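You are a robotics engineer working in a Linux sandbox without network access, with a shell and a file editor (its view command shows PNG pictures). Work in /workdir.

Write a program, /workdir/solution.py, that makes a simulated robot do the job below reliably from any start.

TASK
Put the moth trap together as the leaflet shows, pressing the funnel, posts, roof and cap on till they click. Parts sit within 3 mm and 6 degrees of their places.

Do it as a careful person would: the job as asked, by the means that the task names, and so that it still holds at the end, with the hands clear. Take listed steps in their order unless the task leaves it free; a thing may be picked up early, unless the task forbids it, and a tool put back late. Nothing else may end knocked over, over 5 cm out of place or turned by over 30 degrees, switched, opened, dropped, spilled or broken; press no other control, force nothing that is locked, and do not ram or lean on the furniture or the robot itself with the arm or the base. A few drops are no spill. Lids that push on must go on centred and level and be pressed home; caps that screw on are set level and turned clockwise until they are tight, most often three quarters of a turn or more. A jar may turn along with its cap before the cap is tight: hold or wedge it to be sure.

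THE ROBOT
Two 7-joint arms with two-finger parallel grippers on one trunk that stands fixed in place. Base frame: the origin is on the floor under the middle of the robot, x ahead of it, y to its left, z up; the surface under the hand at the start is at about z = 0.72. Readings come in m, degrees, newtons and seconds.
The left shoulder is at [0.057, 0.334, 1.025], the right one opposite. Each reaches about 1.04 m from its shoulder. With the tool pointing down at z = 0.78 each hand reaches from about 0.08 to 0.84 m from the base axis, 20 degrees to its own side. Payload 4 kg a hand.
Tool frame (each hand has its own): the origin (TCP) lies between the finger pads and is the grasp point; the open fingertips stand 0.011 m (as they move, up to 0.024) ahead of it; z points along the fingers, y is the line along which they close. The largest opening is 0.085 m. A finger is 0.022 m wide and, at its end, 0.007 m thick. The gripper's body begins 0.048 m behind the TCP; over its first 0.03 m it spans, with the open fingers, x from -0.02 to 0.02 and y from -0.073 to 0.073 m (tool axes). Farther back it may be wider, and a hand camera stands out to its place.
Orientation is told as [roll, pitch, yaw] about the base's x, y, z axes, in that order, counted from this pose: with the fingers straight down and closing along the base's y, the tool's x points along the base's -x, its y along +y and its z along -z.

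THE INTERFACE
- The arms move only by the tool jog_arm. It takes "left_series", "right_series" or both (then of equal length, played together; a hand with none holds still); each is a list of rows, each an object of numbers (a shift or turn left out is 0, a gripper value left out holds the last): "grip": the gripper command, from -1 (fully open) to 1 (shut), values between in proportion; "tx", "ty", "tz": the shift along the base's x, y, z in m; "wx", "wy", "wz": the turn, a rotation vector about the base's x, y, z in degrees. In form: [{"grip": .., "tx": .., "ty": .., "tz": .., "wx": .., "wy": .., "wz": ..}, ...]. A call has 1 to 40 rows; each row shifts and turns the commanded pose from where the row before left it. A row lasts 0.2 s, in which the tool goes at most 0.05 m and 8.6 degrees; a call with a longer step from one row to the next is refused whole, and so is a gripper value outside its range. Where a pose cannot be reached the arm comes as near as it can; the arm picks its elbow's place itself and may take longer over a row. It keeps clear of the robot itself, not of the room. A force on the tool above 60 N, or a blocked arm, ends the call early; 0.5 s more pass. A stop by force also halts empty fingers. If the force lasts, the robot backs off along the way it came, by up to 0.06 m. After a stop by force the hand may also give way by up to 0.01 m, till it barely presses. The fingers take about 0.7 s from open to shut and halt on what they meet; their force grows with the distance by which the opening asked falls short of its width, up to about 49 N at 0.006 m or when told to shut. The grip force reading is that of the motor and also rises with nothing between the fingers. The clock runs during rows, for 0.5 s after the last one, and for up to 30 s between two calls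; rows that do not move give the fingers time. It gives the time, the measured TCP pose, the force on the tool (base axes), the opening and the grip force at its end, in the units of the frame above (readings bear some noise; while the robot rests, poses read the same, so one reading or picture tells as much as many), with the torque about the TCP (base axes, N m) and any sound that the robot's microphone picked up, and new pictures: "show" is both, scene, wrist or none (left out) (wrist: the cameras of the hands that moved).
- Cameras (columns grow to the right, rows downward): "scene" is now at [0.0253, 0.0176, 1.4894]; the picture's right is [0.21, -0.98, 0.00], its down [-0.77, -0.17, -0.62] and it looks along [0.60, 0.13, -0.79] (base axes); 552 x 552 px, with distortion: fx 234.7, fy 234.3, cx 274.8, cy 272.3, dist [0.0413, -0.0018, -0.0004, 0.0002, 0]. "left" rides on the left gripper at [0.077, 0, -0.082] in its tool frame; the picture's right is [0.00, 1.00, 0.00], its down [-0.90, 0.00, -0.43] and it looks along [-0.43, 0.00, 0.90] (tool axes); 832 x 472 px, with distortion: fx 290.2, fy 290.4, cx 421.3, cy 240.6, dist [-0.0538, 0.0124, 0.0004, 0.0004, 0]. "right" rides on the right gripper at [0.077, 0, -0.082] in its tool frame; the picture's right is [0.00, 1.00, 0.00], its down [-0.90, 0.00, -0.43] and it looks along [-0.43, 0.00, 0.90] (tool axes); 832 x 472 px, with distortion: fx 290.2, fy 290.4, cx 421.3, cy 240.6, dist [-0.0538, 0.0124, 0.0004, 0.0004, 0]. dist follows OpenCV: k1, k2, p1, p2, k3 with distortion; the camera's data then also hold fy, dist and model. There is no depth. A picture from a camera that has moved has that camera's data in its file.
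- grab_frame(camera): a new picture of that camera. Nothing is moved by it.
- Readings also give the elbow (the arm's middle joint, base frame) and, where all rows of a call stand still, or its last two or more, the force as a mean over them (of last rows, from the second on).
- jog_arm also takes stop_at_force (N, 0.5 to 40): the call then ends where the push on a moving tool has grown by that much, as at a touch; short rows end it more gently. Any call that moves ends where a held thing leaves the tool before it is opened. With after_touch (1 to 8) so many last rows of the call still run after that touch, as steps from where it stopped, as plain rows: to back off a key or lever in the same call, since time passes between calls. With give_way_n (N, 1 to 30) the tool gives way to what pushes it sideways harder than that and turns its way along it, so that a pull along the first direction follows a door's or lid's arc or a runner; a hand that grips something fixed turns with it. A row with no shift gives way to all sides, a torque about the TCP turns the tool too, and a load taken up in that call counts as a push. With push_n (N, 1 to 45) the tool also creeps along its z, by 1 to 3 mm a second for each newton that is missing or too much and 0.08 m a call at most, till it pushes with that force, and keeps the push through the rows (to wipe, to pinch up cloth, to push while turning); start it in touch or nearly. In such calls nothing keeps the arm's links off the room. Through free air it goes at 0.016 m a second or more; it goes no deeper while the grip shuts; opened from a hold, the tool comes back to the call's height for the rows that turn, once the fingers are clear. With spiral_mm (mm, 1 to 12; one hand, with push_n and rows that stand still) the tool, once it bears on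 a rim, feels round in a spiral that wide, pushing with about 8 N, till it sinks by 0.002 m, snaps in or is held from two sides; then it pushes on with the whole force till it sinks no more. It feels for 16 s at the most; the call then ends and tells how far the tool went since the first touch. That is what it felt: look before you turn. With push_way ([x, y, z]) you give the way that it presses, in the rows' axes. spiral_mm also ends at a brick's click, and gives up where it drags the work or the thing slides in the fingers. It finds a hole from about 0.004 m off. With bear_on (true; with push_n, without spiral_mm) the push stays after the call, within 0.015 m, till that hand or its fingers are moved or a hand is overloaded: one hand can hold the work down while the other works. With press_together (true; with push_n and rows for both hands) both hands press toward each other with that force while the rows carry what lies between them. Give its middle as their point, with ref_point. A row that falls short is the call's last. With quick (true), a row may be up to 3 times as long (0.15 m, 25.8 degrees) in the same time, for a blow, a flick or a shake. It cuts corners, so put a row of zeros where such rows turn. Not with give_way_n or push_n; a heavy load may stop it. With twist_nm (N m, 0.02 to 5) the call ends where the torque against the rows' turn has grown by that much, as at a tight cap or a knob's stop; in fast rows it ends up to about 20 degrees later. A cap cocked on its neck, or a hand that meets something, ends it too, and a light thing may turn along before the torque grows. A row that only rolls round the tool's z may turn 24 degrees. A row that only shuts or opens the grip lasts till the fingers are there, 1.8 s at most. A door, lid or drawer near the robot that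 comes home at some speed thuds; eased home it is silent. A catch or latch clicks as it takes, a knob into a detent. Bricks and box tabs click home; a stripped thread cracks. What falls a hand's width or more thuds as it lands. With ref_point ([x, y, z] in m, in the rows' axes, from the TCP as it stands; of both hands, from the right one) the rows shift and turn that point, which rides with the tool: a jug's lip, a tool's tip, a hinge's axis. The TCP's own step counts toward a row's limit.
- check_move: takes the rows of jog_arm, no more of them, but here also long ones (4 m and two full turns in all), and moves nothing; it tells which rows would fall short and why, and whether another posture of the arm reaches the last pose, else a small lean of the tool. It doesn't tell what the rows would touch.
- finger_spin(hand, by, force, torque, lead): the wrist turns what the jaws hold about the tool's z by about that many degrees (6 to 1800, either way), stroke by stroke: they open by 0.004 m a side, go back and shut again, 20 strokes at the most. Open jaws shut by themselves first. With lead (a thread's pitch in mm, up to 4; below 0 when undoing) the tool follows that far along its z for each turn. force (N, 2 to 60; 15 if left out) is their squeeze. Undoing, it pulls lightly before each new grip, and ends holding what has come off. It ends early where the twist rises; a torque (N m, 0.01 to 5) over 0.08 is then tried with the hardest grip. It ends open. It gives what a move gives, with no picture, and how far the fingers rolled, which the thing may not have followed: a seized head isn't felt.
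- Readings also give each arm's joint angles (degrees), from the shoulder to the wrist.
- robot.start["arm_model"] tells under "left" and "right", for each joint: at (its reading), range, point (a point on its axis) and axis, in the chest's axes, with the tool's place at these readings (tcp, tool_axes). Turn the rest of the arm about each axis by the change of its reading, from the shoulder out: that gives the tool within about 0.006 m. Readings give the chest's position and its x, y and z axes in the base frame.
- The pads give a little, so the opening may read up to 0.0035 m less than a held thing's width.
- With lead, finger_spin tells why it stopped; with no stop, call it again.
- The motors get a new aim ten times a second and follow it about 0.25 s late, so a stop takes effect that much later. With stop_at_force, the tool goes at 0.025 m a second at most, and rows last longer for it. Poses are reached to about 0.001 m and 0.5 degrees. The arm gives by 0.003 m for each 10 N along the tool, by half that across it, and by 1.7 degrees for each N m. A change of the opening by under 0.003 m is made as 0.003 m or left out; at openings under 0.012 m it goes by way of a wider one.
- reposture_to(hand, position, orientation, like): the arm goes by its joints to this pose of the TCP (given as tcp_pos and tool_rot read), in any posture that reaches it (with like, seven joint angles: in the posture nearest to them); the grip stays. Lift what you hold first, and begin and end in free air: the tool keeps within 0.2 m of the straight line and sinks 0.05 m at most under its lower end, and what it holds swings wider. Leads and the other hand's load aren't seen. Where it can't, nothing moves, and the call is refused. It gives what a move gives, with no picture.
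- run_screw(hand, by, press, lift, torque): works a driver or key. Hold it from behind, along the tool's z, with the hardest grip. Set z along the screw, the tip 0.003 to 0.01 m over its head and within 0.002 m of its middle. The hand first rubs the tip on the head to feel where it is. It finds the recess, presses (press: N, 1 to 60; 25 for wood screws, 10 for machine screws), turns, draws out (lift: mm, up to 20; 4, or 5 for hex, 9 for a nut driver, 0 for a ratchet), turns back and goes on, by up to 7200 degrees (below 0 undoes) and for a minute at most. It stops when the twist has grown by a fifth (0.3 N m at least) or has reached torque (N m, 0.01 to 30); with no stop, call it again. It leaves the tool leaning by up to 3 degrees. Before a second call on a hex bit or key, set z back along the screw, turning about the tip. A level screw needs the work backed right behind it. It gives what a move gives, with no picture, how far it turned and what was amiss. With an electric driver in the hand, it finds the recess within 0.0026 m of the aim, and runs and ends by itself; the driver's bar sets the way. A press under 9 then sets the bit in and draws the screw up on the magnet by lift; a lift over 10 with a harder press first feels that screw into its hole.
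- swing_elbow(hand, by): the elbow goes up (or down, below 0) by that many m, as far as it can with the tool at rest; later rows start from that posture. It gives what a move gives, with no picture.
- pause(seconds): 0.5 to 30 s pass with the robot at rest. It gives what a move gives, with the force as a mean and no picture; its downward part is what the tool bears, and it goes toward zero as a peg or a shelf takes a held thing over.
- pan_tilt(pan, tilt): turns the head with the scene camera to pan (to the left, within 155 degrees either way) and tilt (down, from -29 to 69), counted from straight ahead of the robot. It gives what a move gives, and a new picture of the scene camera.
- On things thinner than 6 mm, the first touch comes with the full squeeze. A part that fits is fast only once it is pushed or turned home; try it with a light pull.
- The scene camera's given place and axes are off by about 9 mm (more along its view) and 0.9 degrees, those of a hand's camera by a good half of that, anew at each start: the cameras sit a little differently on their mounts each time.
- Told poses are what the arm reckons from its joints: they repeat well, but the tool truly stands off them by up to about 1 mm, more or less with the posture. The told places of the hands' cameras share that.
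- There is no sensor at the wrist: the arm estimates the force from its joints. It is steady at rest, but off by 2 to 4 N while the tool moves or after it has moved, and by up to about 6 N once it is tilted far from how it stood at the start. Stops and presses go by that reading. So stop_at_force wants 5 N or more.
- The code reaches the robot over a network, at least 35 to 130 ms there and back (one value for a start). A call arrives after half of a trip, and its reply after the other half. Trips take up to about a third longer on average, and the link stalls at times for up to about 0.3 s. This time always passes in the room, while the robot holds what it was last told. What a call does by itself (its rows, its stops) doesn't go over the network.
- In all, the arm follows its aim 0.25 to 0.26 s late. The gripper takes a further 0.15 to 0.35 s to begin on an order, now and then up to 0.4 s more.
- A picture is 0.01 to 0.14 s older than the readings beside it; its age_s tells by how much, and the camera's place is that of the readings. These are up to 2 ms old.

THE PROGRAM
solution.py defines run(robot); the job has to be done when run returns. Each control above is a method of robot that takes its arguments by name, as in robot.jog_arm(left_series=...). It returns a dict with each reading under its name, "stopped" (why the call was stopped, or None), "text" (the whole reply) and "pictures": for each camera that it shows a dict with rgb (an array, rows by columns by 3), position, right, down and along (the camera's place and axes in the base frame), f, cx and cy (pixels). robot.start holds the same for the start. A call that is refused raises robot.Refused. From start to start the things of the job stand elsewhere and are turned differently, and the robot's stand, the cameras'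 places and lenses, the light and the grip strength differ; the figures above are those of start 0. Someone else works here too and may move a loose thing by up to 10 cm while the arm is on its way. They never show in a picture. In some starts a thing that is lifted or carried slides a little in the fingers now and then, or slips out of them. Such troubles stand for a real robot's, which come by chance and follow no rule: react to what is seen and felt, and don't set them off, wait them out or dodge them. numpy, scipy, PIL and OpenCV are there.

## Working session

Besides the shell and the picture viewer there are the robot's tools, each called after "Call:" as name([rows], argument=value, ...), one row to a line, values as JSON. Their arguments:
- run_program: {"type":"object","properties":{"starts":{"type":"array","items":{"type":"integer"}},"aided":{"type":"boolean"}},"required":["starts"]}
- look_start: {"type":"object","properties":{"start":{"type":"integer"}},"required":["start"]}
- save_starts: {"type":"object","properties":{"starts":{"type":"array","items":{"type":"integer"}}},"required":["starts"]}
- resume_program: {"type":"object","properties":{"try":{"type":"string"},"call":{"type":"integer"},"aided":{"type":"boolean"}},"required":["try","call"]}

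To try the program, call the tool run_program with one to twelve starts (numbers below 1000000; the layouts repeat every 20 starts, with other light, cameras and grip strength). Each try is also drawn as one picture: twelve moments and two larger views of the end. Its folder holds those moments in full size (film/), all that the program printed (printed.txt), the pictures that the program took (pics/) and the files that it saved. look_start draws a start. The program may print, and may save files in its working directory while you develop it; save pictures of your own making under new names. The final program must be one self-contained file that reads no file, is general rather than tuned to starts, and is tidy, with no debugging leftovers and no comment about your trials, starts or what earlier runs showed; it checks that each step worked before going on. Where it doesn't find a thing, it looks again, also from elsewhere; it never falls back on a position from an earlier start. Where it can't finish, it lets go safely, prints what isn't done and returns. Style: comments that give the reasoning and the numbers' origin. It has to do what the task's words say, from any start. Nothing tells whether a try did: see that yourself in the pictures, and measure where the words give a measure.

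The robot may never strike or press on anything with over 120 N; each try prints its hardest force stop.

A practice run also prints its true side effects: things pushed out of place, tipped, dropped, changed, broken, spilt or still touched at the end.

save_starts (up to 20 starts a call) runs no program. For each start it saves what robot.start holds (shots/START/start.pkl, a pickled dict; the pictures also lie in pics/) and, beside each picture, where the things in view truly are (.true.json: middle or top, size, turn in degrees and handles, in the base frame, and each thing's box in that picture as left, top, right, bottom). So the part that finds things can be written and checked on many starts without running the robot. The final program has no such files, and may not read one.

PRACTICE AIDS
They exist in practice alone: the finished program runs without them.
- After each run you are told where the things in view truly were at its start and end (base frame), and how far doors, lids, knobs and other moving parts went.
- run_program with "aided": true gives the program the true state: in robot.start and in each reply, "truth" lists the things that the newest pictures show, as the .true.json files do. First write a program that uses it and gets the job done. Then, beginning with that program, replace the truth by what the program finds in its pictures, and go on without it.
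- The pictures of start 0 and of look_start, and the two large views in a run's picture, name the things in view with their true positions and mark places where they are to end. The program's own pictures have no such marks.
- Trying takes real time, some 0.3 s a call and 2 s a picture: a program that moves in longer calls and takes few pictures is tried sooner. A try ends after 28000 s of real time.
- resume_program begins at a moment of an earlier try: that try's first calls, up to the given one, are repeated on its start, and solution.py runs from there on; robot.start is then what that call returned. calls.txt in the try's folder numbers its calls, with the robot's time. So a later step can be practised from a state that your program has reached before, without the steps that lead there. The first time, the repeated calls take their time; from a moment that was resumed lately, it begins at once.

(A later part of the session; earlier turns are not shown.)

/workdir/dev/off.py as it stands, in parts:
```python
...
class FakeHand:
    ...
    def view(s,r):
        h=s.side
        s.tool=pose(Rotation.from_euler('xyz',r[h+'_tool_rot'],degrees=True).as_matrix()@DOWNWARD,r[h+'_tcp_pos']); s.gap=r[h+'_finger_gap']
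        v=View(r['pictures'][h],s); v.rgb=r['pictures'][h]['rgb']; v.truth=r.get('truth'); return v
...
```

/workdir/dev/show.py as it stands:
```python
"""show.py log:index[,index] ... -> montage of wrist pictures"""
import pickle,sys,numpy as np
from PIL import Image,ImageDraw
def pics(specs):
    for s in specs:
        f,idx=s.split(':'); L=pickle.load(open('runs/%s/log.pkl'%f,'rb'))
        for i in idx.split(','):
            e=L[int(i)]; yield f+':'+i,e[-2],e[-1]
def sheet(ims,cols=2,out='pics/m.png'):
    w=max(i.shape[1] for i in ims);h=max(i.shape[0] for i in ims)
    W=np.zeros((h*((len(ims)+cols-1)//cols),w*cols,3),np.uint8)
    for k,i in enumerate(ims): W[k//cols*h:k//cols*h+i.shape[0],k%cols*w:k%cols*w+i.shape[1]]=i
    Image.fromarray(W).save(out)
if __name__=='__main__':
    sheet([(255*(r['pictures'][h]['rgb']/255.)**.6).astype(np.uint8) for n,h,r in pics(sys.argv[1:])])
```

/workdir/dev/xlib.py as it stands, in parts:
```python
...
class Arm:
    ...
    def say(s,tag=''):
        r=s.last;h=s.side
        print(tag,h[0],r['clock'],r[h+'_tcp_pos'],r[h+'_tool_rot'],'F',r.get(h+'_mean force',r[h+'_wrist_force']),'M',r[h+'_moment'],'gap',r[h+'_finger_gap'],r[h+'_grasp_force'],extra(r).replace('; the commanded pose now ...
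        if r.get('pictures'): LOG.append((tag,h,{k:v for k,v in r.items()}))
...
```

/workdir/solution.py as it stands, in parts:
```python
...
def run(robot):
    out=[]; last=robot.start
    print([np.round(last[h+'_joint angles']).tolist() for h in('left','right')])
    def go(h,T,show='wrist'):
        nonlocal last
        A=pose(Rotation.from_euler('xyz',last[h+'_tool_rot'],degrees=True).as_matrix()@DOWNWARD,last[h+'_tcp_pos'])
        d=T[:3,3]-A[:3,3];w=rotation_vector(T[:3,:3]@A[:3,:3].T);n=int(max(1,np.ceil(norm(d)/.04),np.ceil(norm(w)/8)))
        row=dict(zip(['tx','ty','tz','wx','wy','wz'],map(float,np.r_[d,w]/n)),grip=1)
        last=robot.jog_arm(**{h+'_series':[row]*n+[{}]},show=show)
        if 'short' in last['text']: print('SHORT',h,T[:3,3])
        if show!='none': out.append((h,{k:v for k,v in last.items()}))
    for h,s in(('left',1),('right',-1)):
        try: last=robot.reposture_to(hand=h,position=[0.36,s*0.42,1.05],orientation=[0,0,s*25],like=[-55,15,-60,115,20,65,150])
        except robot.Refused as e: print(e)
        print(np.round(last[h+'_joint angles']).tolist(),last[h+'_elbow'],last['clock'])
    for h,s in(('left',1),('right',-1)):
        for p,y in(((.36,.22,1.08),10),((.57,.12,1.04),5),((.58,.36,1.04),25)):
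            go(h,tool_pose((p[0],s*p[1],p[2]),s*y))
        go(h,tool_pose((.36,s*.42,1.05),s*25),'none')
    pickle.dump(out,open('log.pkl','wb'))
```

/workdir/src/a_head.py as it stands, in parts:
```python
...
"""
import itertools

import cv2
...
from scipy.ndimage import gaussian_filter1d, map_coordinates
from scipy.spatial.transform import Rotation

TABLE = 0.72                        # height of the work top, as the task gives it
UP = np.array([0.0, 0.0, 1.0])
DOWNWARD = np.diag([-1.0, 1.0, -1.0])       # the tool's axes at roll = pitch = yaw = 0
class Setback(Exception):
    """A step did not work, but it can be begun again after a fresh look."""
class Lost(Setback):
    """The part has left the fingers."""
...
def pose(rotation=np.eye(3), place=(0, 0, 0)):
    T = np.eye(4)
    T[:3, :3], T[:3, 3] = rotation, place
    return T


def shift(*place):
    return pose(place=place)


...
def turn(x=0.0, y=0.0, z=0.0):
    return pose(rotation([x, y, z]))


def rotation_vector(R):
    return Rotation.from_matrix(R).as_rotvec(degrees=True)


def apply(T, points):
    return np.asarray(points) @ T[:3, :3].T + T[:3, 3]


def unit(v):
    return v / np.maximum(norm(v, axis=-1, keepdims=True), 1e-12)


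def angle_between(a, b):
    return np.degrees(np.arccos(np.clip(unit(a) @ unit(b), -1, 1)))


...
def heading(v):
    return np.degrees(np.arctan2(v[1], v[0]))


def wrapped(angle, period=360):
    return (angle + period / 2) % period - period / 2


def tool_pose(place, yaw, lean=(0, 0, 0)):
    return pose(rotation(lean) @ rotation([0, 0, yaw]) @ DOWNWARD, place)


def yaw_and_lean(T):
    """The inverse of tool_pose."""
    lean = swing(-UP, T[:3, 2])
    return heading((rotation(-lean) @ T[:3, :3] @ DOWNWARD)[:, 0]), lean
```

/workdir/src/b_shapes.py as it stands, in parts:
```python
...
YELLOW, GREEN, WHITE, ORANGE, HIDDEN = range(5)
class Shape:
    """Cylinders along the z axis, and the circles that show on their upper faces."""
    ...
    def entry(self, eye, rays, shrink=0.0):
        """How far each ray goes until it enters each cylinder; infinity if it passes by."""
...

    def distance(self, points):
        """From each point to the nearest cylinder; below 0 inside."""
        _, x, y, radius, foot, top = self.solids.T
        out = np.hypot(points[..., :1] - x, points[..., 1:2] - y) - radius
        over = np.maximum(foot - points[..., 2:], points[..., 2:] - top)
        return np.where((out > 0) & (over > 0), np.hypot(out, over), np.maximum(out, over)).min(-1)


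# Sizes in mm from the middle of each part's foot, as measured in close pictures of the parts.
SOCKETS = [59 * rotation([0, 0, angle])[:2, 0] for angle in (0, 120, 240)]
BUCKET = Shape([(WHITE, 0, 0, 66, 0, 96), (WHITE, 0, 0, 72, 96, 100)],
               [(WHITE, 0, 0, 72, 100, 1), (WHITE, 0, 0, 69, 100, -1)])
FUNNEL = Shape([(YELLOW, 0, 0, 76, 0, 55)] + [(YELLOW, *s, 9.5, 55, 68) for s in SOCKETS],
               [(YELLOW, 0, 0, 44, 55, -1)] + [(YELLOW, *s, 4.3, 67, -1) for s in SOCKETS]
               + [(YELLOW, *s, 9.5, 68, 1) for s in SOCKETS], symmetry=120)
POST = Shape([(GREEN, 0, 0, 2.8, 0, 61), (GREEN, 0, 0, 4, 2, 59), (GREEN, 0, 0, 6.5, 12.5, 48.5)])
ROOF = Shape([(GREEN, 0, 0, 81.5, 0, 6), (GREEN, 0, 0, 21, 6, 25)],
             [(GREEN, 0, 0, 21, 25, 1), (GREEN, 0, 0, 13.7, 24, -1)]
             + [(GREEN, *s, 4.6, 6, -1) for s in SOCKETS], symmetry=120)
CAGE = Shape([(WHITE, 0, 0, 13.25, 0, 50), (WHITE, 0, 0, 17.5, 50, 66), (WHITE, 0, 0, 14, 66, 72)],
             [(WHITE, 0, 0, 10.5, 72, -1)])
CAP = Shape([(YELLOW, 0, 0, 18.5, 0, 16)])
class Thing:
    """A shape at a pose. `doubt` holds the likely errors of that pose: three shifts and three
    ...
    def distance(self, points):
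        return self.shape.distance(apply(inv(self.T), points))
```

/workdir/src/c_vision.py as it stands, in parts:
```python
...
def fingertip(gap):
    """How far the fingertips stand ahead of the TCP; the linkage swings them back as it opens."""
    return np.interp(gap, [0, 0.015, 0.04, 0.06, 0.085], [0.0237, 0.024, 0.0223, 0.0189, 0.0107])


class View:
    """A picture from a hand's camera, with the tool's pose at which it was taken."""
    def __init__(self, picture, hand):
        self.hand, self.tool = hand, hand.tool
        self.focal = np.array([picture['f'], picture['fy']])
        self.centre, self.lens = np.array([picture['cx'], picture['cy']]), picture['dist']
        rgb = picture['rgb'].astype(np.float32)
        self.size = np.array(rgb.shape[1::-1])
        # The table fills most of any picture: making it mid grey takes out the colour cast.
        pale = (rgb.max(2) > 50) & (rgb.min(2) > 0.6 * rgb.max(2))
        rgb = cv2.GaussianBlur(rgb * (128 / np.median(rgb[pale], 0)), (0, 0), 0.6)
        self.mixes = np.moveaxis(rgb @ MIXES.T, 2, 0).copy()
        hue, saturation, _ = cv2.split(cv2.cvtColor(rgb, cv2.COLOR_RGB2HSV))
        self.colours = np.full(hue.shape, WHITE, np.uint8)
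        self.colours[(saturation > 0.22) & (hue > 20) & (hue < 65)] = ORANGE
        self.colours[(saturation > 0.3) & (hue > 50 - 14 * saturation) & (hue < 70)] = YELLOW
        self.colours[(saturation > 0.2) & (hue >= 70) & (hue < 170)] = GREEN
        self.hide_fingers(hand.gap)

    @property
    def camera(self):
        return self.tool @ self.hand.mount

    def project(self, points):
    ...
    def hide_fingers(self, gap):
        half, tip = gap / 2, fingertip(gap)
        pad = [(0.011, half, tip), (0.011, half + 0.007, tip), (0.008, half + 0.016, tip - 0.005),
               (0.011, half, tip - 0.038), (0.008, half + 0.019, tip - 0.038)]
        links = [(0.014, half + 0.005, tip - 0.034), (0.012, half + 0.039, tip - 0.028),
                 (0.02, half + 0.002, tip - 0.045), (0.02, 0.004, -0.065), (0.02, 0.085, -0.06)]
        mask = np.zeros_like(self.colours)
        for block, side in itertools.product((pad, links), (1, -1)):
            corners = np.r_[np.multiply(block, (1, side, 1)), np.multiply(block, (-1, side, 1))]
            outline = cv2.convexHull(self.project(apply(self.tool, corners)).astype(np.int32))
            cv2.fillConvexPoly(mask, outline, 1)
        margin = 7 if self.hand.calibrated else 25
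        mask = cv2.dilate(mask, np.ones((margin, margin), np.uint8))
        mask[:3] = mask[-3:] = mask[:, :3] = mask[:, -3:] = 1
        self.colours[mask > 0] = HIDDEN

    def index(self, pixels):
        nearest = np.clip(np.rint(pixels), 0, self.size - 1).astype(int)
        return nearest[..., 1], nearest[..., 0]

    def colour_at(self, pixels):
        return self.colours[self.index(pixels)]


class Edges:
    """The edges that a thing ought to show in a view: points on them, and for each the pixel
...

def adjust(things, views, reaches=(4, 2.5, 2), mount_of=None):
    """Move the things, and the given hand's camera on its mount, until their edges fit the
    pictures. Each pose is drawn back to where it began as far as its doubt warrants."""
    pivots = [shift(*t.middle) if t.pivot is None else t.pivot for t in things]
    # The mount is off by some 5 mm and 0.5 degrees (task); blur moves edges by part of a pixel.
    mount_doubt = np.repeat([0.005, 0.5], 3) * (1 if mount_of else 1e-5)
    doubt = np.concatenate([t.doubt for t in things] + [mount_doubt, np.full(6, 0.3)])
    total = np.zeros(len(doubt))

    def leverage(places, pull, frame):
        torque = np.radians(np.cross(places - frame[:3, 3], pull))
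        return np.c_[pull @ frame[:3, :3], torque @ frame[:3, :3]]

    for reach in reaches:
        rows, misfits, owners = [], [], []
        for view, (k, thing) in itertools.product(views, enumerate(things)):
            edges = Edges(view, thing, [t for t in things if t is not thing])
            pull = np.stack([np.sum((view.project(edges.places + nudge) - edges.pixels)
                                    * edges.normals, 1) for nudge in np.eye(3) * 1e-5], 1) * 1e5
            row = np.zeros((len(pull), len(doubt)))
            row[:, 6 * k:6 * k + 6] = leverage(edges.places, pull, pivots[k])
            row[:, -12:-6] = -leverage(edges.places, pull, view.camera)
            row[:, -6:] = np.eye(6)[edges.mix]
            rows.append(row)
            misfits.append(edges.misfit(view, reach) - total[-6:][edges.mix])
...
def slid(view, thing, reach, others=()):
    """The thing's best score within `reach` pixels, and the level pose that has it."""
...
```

View /workdir/pics/m.png

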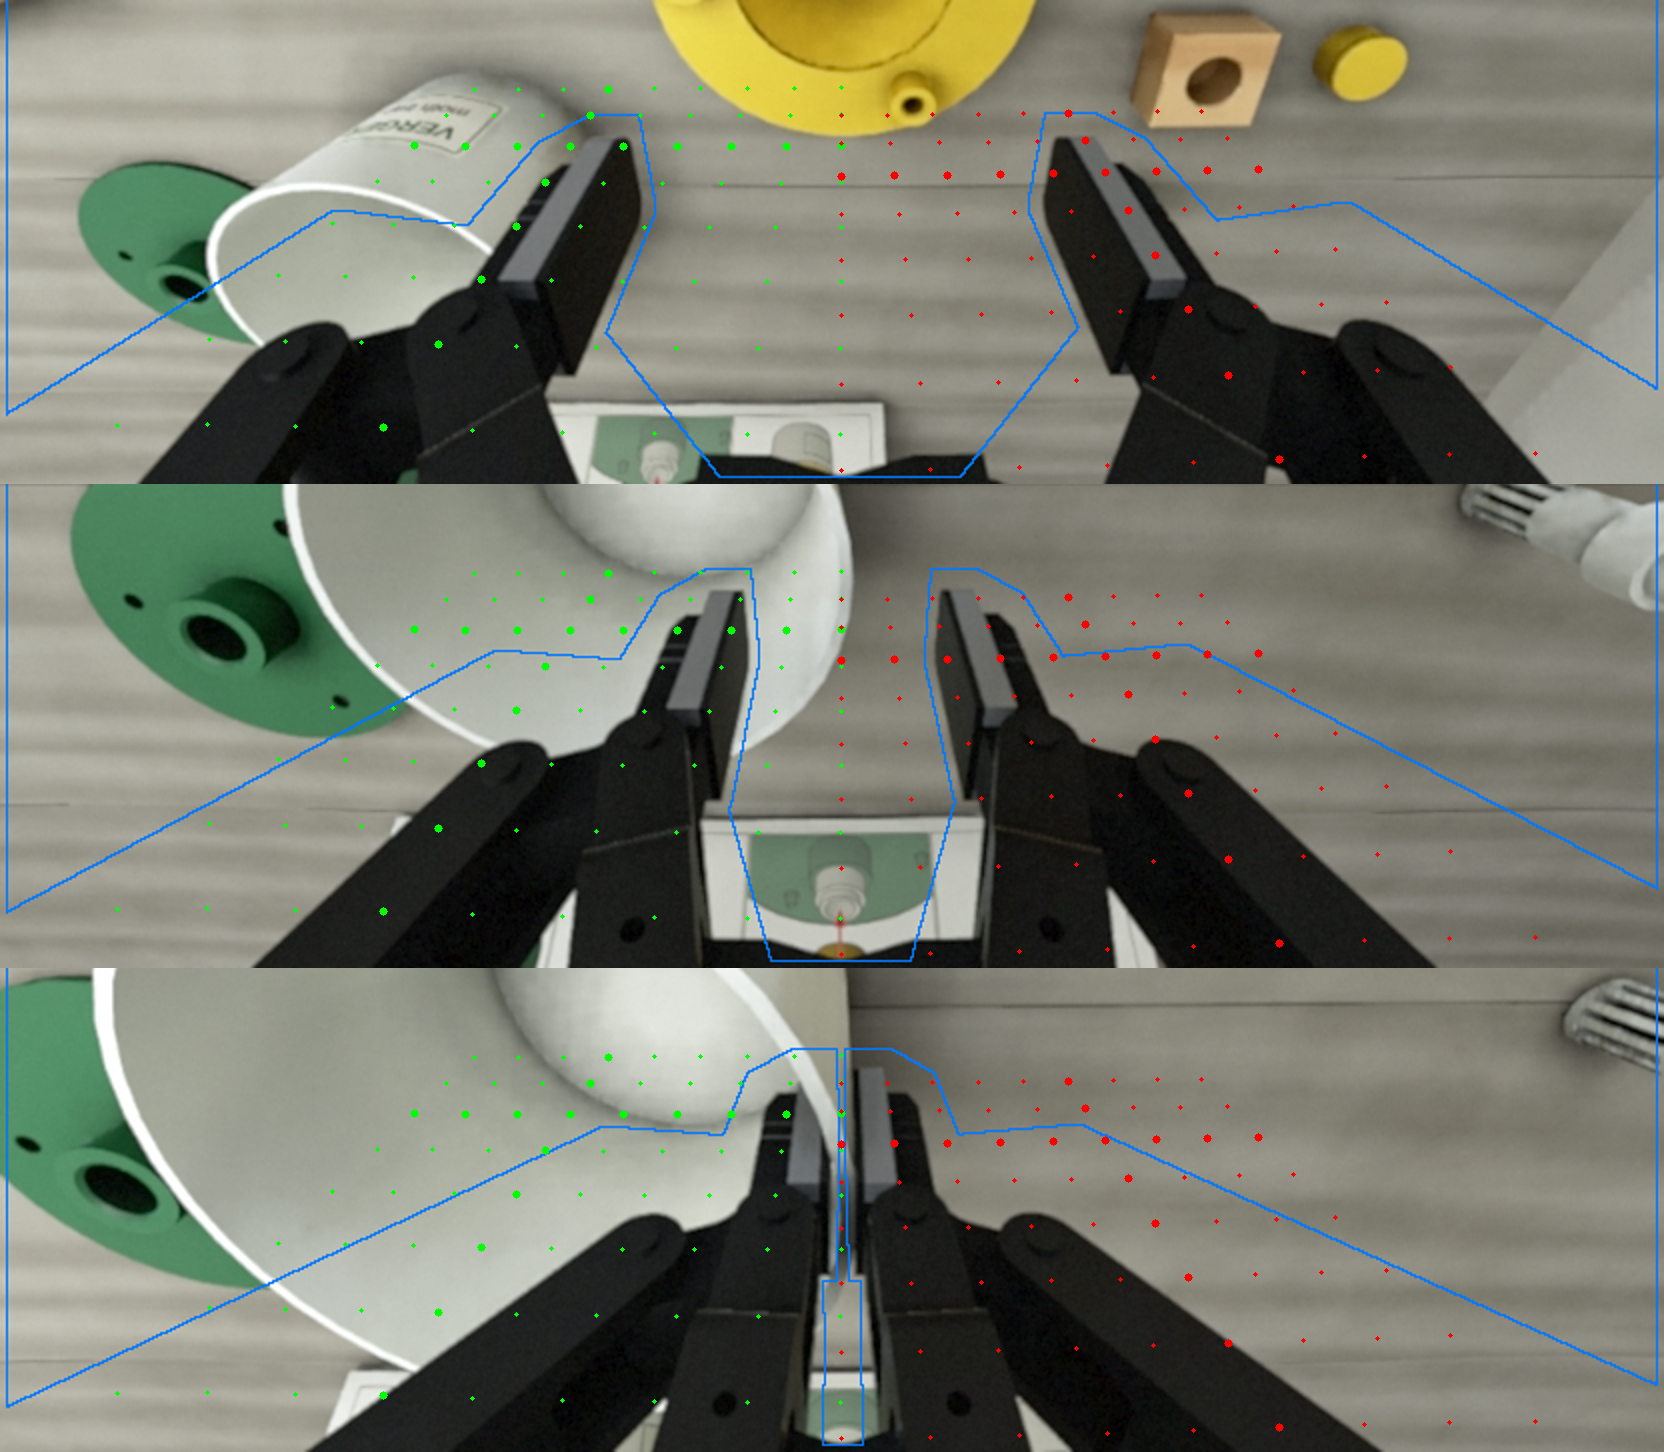

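```bash
cd /workdir && python - <<'E'
s=open('src/c_vision.py').read()
a=s.index("        pad = [(0.011, half, tip)");b=s.index("        mask = np.zeros_like")
s=s[:a]+'''        # Corners of one finger's pad and links in the tool's axes, traced in the pictures.
        pad = [(0.01, half, tip), (0.01, half + 0.007, tip), (0.0065, half + 0.013, tip - 0.007),
               (0.011, half, tip - 0.038), (0.0065, half + 0.016, tip - 0.04)]
        links = [(0.0065, y, z) for y, z in ((half, tip - 0.039), (half + 0.033, tip - 0.04),
                                             (0.083, -0.052), (0.083, -0.065), (0, -0.065))]
'''+s[b:]
s=s.replace('''        hue, saturation, _ = cv2.split''','''        hue, saturation, value = cv2.split''')
s=s.replace('''        self.hide_fingers(hand.gap)
''','''        self.colours[value < 15] = GREEN        # the only part that shade turns this dark
        self.hide_fingers(hand.gap)
''')
open('src/c_vision.py','w').write(s)
s=open('src/b_shapes.py').read()
a=s.index("    def distance(self, points):\n        \"\"\"From");b=s.index("# Sizes in mm")
s=s[:a].rstrip()+'\n\n\n'+s[b:]
a=s.index("    def distance(self, points):")
s=s[:a]+'''    def columns(self):
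        """Upright columns (x, y, radius, top) from the table up that hold all of it."""
        _, x, y, radius, foot, top = self.shape.solids.T
        if self.T[2, 2] > 0.9:
            tops = apply(self.T, np.c_[x, y, top])
            return np.c_[tops[:, :2], radius, tops[:, 2]]
        axis = apply(self.T, np.linspace(0, self.shape.height, 5)[:, None] * UP)
        return np.c_[axis[:, :2], np.full(5, self.shape.radius), axis[:, 2] + self.shape.radius]


def lying(shape, height, slope=0):
    """Poses of a shape on its side, its middle at that height, at headings 15 degrees apart."""
    return [turn(z=yaw) @ shift(0, 0, height) @ turn(y=90 - slope) @ shift(0, 0, -shape.height / 2)
            for yaw in range(0, 360, 15)]


@dataclass
class Part:
    """How a part may be found, held and fitted."""
    name: str
    shape: Shape
    grips: list                 # frames of the places to hold: z along them, y across the jaws
    width: float                # what the jaws close on
    floor: float                # the lowest that a fingertip may go on it
    seat: tuple = (0, 0, 0)     # its foot in the finished trap, from the bucket's foot
    depth: float = 0.0          # how far above its seat it rests if it misses the opening
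    clicks: bool = True
    upright: Thing = None       # how it stands on the table, if not simply on its foot
    fallen: tuple = ()          # poses in which it may lie after a fall


def parts_in_order():
    """The bucket, then the other parts in the leaflet's order."""
    # The bucket is held by its wall, which leans out by 5.7 degrees.
    wall = [turn(z=yaw) @ shift(0, 0.0693, 0.088) @ turn(x=-5.7) for yaw in range(0, 360, 20)]
    # The funnel is too wide for the jaws. A boss closed on radially bears its weight squarely.
    bosses = [turn(z=yaw - 90) @ shift(0, 0.059, 0.062) for yaw in (0, 120, 240)]
    # The rack hides a post's lower pin and holds it 7.5 mm off the table.
    racked = Shape(np.maximum(POST.solids, [0, 0, 0, 0, 0.0125, 0]), scale=1)
    posts = [Part(f'post {k + 1}', POST, [shift(0, 0, 0.04)], 0.013, 0.022, (*socket / 1000, 0.147),
                  0.012, upright=Thing(racked, shift(0, 0, 0.0075)), fallen=lying(POST, 0.0065)[:12])
             for k, socket in enumerate(SOCKETS)]
    return [Part('bucket', BUCKET, wall, 0.004, 0.07),
            Part('funnel', FUNNEL, bosses, 0.019, 0.0568, (0, 0, 0.091), 0.009),
            *posts,
            Part('roof', ROOF, [shift(0, 0, 0.017)], 0.043, 0.0085, (0, 0, 0.1955), 0.0125),
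            Part('lure cage', CAGE, [shift(0, 0, 0.06)], 0.035, 0.0525, (0, 0, 0.1705), 0.05,
                 clicks=False, fallen=lying(CAGE, 0.0163, slope=4.9)),
            Part('cap', CAP, [shift(0, 0, 0.009)], 0.037, 0.002, (0, 0, 0.2365), 0.006)]

'''
open('src/b_shapes.py','w').write(s)
s=open('src/a_head.py').read()
s=s.replace("import itertools\n","import copy\nimport itertools\nfrom dataclasses import dataclass\n").replace("import Rotation\n","import Rotation, Slerp\n")
open('src/a_head.py','w').write(s)
E
cat > src/d_find.py <<'E'

# --------------------------------------------------------------------------------- finding

# All of the table that a hand can get at.
AREA = np.stack(np.meshgrid(np.arange(0.2, 0.96, 0.01), np.arange(-0.7, 0.76, 0.01)), -1)


def turned_best(view, thing):
    """Score and pose after trying every turn of a shape with sockets, 5 mm apart at the sockets."""
    turns = np.arange(0, thing.shape.symmetry, 5) if thing.shape.symmetry else [0]
    return max((slid(view, Thing(thing.shape, thing.T @ turn(z=yaw)), 3) for yaw in turns),
               key=lambda result: result[0])


def sightings(view, shape, rests, places):
    """(score, thing) wherever this one view suggests the shape in one of its resting poses."""
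    hints = view.colours == shape.colour
    if shape.colour == WHITE:       # white counts only where it stands out from the bare table
        hints &= cv2.morphologyEx(view.mixes[5], cv2.MORPH_TOPHAT, np.ones((15, 15))) > 30
    to_hint = cv2.distanceTransform((~hints).astype(np.uint8), cv2.DIST_L2, 3)
    found = []
    for place in places:
        middle = Thing(shape, shift(*place) @ rests[0]).middle
        pixel = view.project(middle[None])[0]
        scale = view.focal[0] / apply(inv(view.camera), middle)[2]
        if scale < 0 or (np.abs(pixel - view.size / 2) > view.size / 2).any():
            continue
        if to_hint[view.index(pixel)] > scale * (0.03 + shape.radius * (shape is BUCKET)):
            continue
        reach = int(min(0.032 * scale, 50))     # covers the 50 mm between two places
        score, T = max((slid(view, Thing(shape, shift(*place) @ rest), reach) for rest in rests),
                       key=lambda result: result[0])
        if score > 0.2:
            score, T = slid(view, Thing(shape, T), 6)
            found.append((score, Thing(shape, T)))
    return found


def support(thing, views, known):
    """The thing's score in each view that ought to show a fair share of it."""
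    scores = {}
    for view in views:
        bare = copy.copy(view)
        bare.colours = np.zeros_like(view.colours)
        if len(Edges(view, thing, known).pixels) > max(30, len(Edges(bare, thing).pixels) / 2):
            scores[view] = slid(view, thing, 3 if view.hand.calibrated else 12, known)[0]
    return scores


def find(shape, rests, views, known=(), doubt=None, places=None):
    """All things of that shape, the surest first. Two views at least must agree on each, which
    rules out the leaflet's drawings of the parts: they do not lie at the table's height."""
    if places is None:
        places = [(x, y, TABLE) for x, y in AREA[::5, ::5].reshape(-1, 2)]
    guesses = sorted(((score, view, thing) for view in views
                      for score, thing in sightings(view, shape, rests, places) if score > 0.35),
                     key=lambda guess: -guess[0])
    tried, found = [], []
    for _, view, thing in guesses:
        if len(tried) < 40 and all(norm(thing.middle - middle) > 0.008 for middle in tried):
            tried.append(thing.middle)
            thing = Thing(shape, turned_best(view, thing)[1], doubt)
            scores = support(thing, views, known)
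            agreeing = [view for view, score in scores.items() if score > 0.35]
            if len(agreeing) >= 2 and len(agreeing) > len(scores) / 2:
                calibrated = view.hand.calibrated
                adjust([thing], agreeing if calibrated else [view], (5, 3, 2), behind=known)
                if thing.agreement > 0.5:
                    found.append((sum(scores.values()) * thing.agreement, thing))
    apart = []
    for _, thing in sorted(found, key=lambda entry: -entry[0]):
        if all(norm(thing.middle - other.middle) > 1.8 * shape.radius for other in apart):
            apart.append(thing)
    return apart


def calibrate(hand, views):
    """Fit the camera's mount to the three large parts, seen with the hand turned different ways."""
    things = [thing for shape in (FUNNEL, ROOF, BUCKET)
              for thing in find(shape, [np.eye(4)], views)[:1]]
    told = hand.mount
    if len(things) >= 2:
        adjust(things, views, (12, 8, 5, 3, 2, 2), mount_of=hand)
        hand.calibrated = min(thing.agreement for thing in things) > 0.7
    if not hand.calibrated:
        hand.mount = told


def orange_columns(views, known):
    """The rack and the cage's stand, 26 mm high at most: wherever most views see orange."""
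    cells = np.c_[AREA.reshape(-1, 2), np.full(AREA[..., 0].size, TABLE + 0.02)]
    colours = np.array([view.colour_at(view.project(cells)) for view in views])
    orange = (colours == ORANGE).sum(0) > np.maximum((colours != HIDDEN).sum(0) / 2, 1)
    for thing in known:
        orange &= norm(cells[:, :2] - thing.middle[:2], axis=1) > thing.shape.radius + 0.005
    return np.c_[cells[orange, :2], np.tile((0.008, TABLE + 0.026), (orange.sum(), 1))]

E
python - <<'E'
s=open('/workdir/src/c_vision.py').read()
s=s.replace("def adjust(things, views, reaches=(4, 2.5, 2), mount_of=None):","def adjust(things, views, reaches=(4, 2.5, 2), behind=(), mount_of=None):")
s=s.replace("[t for t in things if t is not thing])","[t for t in (*things, *behind) if t is not thing])")
open('/workdir/src/c_vision.py','w').write(s)
E
cat > src/e_hand.py <<'E'

# ---------------------------------------------------------------------------------- moving

def hand_spheres(gap):
    """Spheres (x, y, z, radius) that fill the hand, in the tool's axes. The first 12 are the tips."""
    half, tip = gap / 2, fingertip(gap)
    spheres = [(x, side * (half + 0.0035), tip - back, 0.0035)
               for x in (-0.0075, 0, 0.0075) for side in (1, -1) for back in (0.0035, 0.012)]
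    for side in (1, -1):
        spheres += [(0, side * (half + out), tip - back, radius) for out, back, radius in (
            (0.007, 0.015, 0.007), (0.006, 0.028, 0.011), (0.009, 0.046, 0.014), (0.027, 0.049, 0.009))]
    spheres += [(0, y, -0.066, 0.021) for y in np.linspace(-0.055, 0.055, 6)]      # the body
    spheres += [(0, 0, z, 0.048) for z in np.arange(-0.105, -0.35, -0.04)]         # the wrist
    return np.array(spheres + [(0.05, 0, -0.105, 0.025), (0.08, 0, -0.09, 0.024)])  # the camera


def rim_spheres(thing):
    """Points round the rims of a thing, as spheres without size."""
    angles = np.radians(np.arange(0, 360, 30))
    points = [(x + radius * np.cos(a), y + radius * np.sin(a), z)
              for _, x, y, radius, *ends in thing.shape.solids for z in ends for a in angles]
    return np.c_[apply(thing.T, points), np.zeros(len(points))]


def beside_and_above(T, spheres, columns):
    """How far each sphere's middle is outside each column's flank, and above its top."""
    centres = apply(T, spheres[:, :3])[:, None]
    return (norm(centres[..., :2] - columns[:, :2], axis=2) - columns[:, 2],
            centres[..., 2] - columns[:, 3])


def clearance(T, spheres, columns):
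    beside, above = beside_and_above(T, spheres, columns)
    return (np.hypot(np.maximum(beside, 0), np.maximum(above, 0)) - spheres[:, 3:]).min()


def raised(T, height):
    return shift(0, 0, height) @ T


def step_between(a, b):
    values = *(b[:3, 3] - a[:3, 3]), *rotation_vector(b[:3, :3] @ a[:3, :3].T)
    return dict(zip(('tx', 'ty', 'tz', 'wx', 'wy', 'wz'), map(float, values)))


def rows_along(poses, stride):
    """Rows through the poses that start and end gently, within `stride` and 7 degrees a row."""
    poses = np.array(poses)
    turns = Rotation.from_matrix(poses[:, :3, :3])
    lengths = np.hypot(norm(np.diff(poses[:, :3, 3], axis=0), axis=1) / stride,
                       np.degrees((turns[1:] * turns[:-1].inv()).magnitude()) / 7)
    at = np.r_[0, np.cumsum(lengths + 1e-6)]
    time = np.linspace(0, 1, int(1.5 * at[-1]) + 2)
    wanted = np.minimum(time * time * (3 - 2 * time), 1) * at[-1]       # top speed 1.5 times the mean
    places = np.stack([np.interp(wanted, at, poses[:, k, 3]) for k in range(3)], 1)
    path = [pose(R, place) for R, place in zip(Slerp(at, turns)(wanted).as_matrix(), places)]
    return [step_between(a, b) for a, b in zip(path, path[1:])]


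class Hand:
    """One arm with its gripper and camera."""

    def __init__(self, robot, side):
        self.robot, self.side = robot, side
        self.outward = 1 if side == 'left' else -1
        self.shoulder = np.array([0.057, 0.334 * self.outward, 1.025])
        self.home = tool_pose((0.33, 0.43 * self.outward, 1.05), 55 * self.outward)
        self.held = None        # the Thing in the fingers, in the tool's axes
        self.clicks = 0
        self.read(robot.start)
        picture = robot.start['pictures'][side]
        axes = Rotation.from_matrix(np.c_[picture['right'], picture['down'], picture['along']])
        self.mount = inv(self.tool) @ pose(axes.as_matrix(), picture['position'])
        self.calibrated = False

    def read(self, reply):
        angles = Rotation.from_euler('xyz', reply[self.side + '_tool_rot'], degrees=True)
        self.tool = pose(angles.as_matrix() @ DOWNWARD, reply[self.side + '_tcp_pos'])
        self.gap = reply[self.side + '_finger_gap']
        self.force = np.array(reply.get(self.side + '_mean force', reply[self.side + '_wrist_force']))
        self.clicks += sum(line.count('snap') + line.count('click')
                           for line in reply['text'].splitlines() if 'heard' in line)
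        if self.held and ('left the tool' in (reply['stopped'] or '') or self.gap < self.least_gap):
            self.held = None
            raise Lost('it slipped out of the fingers')
        return reply['stopped']

    def jog(self, rows, **options):
        """Play the rows; returns why they were stopped, if they were."""
        for first in range(0, len(rows), 40):
            series = {self.side + '_series': rows[first:first + 40]}
            stopped = self.read(self.robot.jog_arm(**series, **options))
            if stopped:
                return stopped

    def look(self):
        reply = self.robot.grab_frame(camera=self.side)
        self.read(reply)
        return View(reply['pictures'][self.side], self)

    def set_gap(self, gap):
        self.jog([{'grip': float(np.clip(1 - 2 * gap / 0.085, -1, 1))}])

    def unfold(self):
        """Go home with the elbow up and the wrist on the branch that `posture` assumes."""
        self.read(self.robot.reposture_to(
            hand=self.side, position=self.home[:3, 3].tolist(),
            orientation=[0, 0, 55 * self.outward], like=[-68, 5, -55, 103, 4, 74, 145]))

    def posture(self, T):
        """With the elbow up: the wrist's distance from the shoulder, its bend, and its roll from
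        the end stop. Upper arm 0.421, forearm 0.314 and hand 0.31 are from the arm's model."""
        pointing = T[:3, 2]
        span = T[:3, 3] - 0.3095 * pointing - self.shoulder
        reach = norm(span)
        cosine = np.clip((0.421 ** 2 + reach ** 2 - 0.314 ** 2) / (2 * 0.421 * reach), -1, 1)
        upward = unit(UP - span * span[2] / reach ** 2)
        forearm = span - 0.421 * (cosine * span / reach + np.sqrt(1 - cosine ** 2) * upward)
        roll = self.outward * heading((-forearm @ T[:3, 0], -forearm @ T[:3, 1]))
        return reach, angle_between(forearm, pointing), (roll + 10) % 360 - 10

    def strain(self, T):
        """How awkward a pose is: 0 to about 5, or infinite near a joint's limit or a stretch."""
        reach, bend, roll = self.posture(T)
        if not (0.31 < reach < 0.724 and 12 < bend < 112 and 8 < roll < 340):
            return np.inf
        return (max(reach - 0.62, 0) / 0.05) ** 2 + ((roll - 90) / 120) ** 2 + max(30 - roll, 0) / 20

    def unwound(self, T):
        """Place, yaw and lean, with the yaw counted so that the wrist never passes its stop."""
        yaw, lean = yaw_and_lean(T)
        about = heading(T[:3, 3] - self.shoulder) + self.outward * self.posture(T)[2]
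        return np.r_[T[:3, 3], about + wrapped(yaw - about), lean]

    def route(self, start, goal, spheres, columns):
        """Three legs: straight up, over all columns with 20 mm to spare, straight down."""
        ends = np.linspace(self.unwound(start), self.unwound(goal), 25)
        poses = [tool_pose(end[:3], end[3], end[4:]) for end in ends]
        lifts = np.zeros(25)
        for k, T in enumerate(poses):
            beside, above = beside_and_above(T, spheres, columns)
            lifts[k] = np.max(0.02 + spheres[:, 3:] - above, initial=0,
                              where=beside < spheres[:, 3:] + 0.025)
        # A string pulled tight over the needed heights makes a smooth arch.
        for i, j in itertools.combinations(range(25), 2):
            lifts[i:j + 1] = np.maximum(lifts[i:j + 1], np.linspace(lifts[i], lifts[j], j - i + 1))
        arch = [raised(T, lift) for T, lift in zip(poses, lifts)]
        return [[start, arch[0]], arch, [arch[-1], goal]]

    def spheres(self, gap=None, held=None):
        held = held or self.held
        own = hand_spheres(self.gap if gap is None else gap)
        return np.r_[own, rim_spheres(held)] if held else own

    def can_follow(self, poses):
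        rows = [step_between(a, b) for a, b in zip([self.tool, *poses], poses)]
        return 'fall short' not in self.robot.check_move(**{self.side + '_series': rows})['text']

    def travel(self, goal, columns):
        legs = self.route(self.tool, goal, self.spheres(), columns)
        stride = 0.03 if self.held else 0.045
        self.follow([row for leg in legs for row in rows_along(leg, stride)], goal)

    def move(self, goal, stride=0.02):
        self.follow(rows_along([self.tool, goal], stride), goal)

    def follow(self, rows, goal):
        stopped = self.jog(rows)
        if stopped or norm(self.tool[:3, 3] - goal[:3, 3]) > 0.01:
            raise Setback(f'the {self.side} arm did not get where it was sent ({stopped})')

    def settle(self, goal, point):
        """The joints stick by up to 1 mm; correct until a point of the tool is within 0.25 mm."""
        self.move(goal)
        for _ in range(4):
            off = apply(goal, point) - apply(self.tool, point)
            if norm(off[:2]) < 0.00025 and norm(rotation_vector(goal[:3, :3] @ self.tool[:3, :3].T)) < 0.4:
                break
            self.jog([step_between(self.tool, goal)])

    def feel_down(self, distance):
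        """Go down until something pushes back with 6 N; less would be within the force's error."""
        count = int(distance / 0.002) + 1
        return self.jog([{'tz': -distance / count}] * count, stop_at_force=6)

    def press(self):
        """Push down harder step by step until it clicks, and ease off. The arm yields by 1 mm for
        2.4 N. Push fits take up to 45 N (task), and the robot stops by itself at 60 N."""
        clicks, pushed, top = self.clicks, 0.0, self.tool[2, 3]
        while self.clicks == clicks and self.force[2] < 51 and top - self.tool[2, 3] < 0.012:
            step = 0.003 if self.force[2] < 40 else 0.0015
            if self.jog([{'tz': -step / 2}] * 2 + [{}] * 2):
                return
            pushed += step
        self.jog([{'tz': (pushed - (top - self.tool[2, 3])) / 4}] * 4)

E
cat > dev/dbg.py <<'E'


# ---- development wrapper (not part of the final program)
import pickle as _pickle, time as _time, traceback as _tb
DEBUG=True
class _Robot:
    def __init__(s,r): s._r=r; s.start=r.start; s.Refused=r.Refused; s.log=[]; s.n=0; s._keep('start',{},r.start)
    def _keep(s,name,kw,reply):
        d=dict(reply)
        if d.get('pictures'): d['pictures']={c:{k:(cv2.imencode('.png',v)[1] if k=='rgb' else v) for k,v in p.items()} for c,p in d['pictures'].items()}
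        s.log.append((name,kw,d))
    def __getattr__(s,name):
        def call(**kw):
            global LAST
            try: reply=getattr(s._r,name)(**kw)
            except s._r.Refused as e: s.log.append((name,kw,{'refused':str(e)})); raise
            s._keep(name,kw,reply); LAST=reply; return reply
        return call
_run=run
def run(robot):
    global ROBOT
    ROBOT=r=_Robot(robot); t=_time.process_time()
    try: _run(r)
    except Exception: print(_tb.format_exc())
    finally:
        _pickle.dump(r.log,open('log.pkl','wb')); open('notes.txt','w').write('\n'.join(NOTES))
        print('calls',len(r.log),'cpu %.0f'%(_time.process_time()-t))
NOTES=[]
def note(*a): NOTES.append('%d '%len(ROBOT.log)+' '.join(str(np.round(x,2)) if isinstance(x,(float,np.ndarray,np.floating)) else str(x) for x in a))
E
cat > dev/build.sh <<'E'
#!/bin/bash
# build.sh [extra files]: development build; build.sh -f: final build (lines ending in '# DEV' dropped)
cd /workdir
if [ "$1" = "-f" ]; then cat src/*.py | grep -v '# DEV$' | sed -e :a -e '/^\n*$/{$d;N;ba' -e '}' > solution.py
else cat src/*.py "$@" dev/dbg.py > solution.py; fi
python -m py_compile solution.py && wc -l solution.py
E
chmod +x dev/build.sh
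cat > dev/s1.py <<'E'
def run(robot):
    hands=[Hand(robot,s) for s in('left','right')]
    cols=np.array([[0,0,5,0.8]])
    for h in hands: h.unfold(); h.set_gap(0)
    for h in hands:
        for x,y,z,yaw in((.42,.22,1.08,10),(.60,.22,1.04,15),(.55,-.02,1.04,90),(.55,.28,1.04,100)):
            T=tool_pose((x,y*h.outward,z),yaw*h.outward);h.travel(T,cols);h.look()
            note(h.side,np.array(h.posture(h.tool)),LAST[h.side+'_joint angles'])
        h.travel(h.home,cols)
E
dev/build.sh dev/s1.py
```

```text
783 solution.py
```

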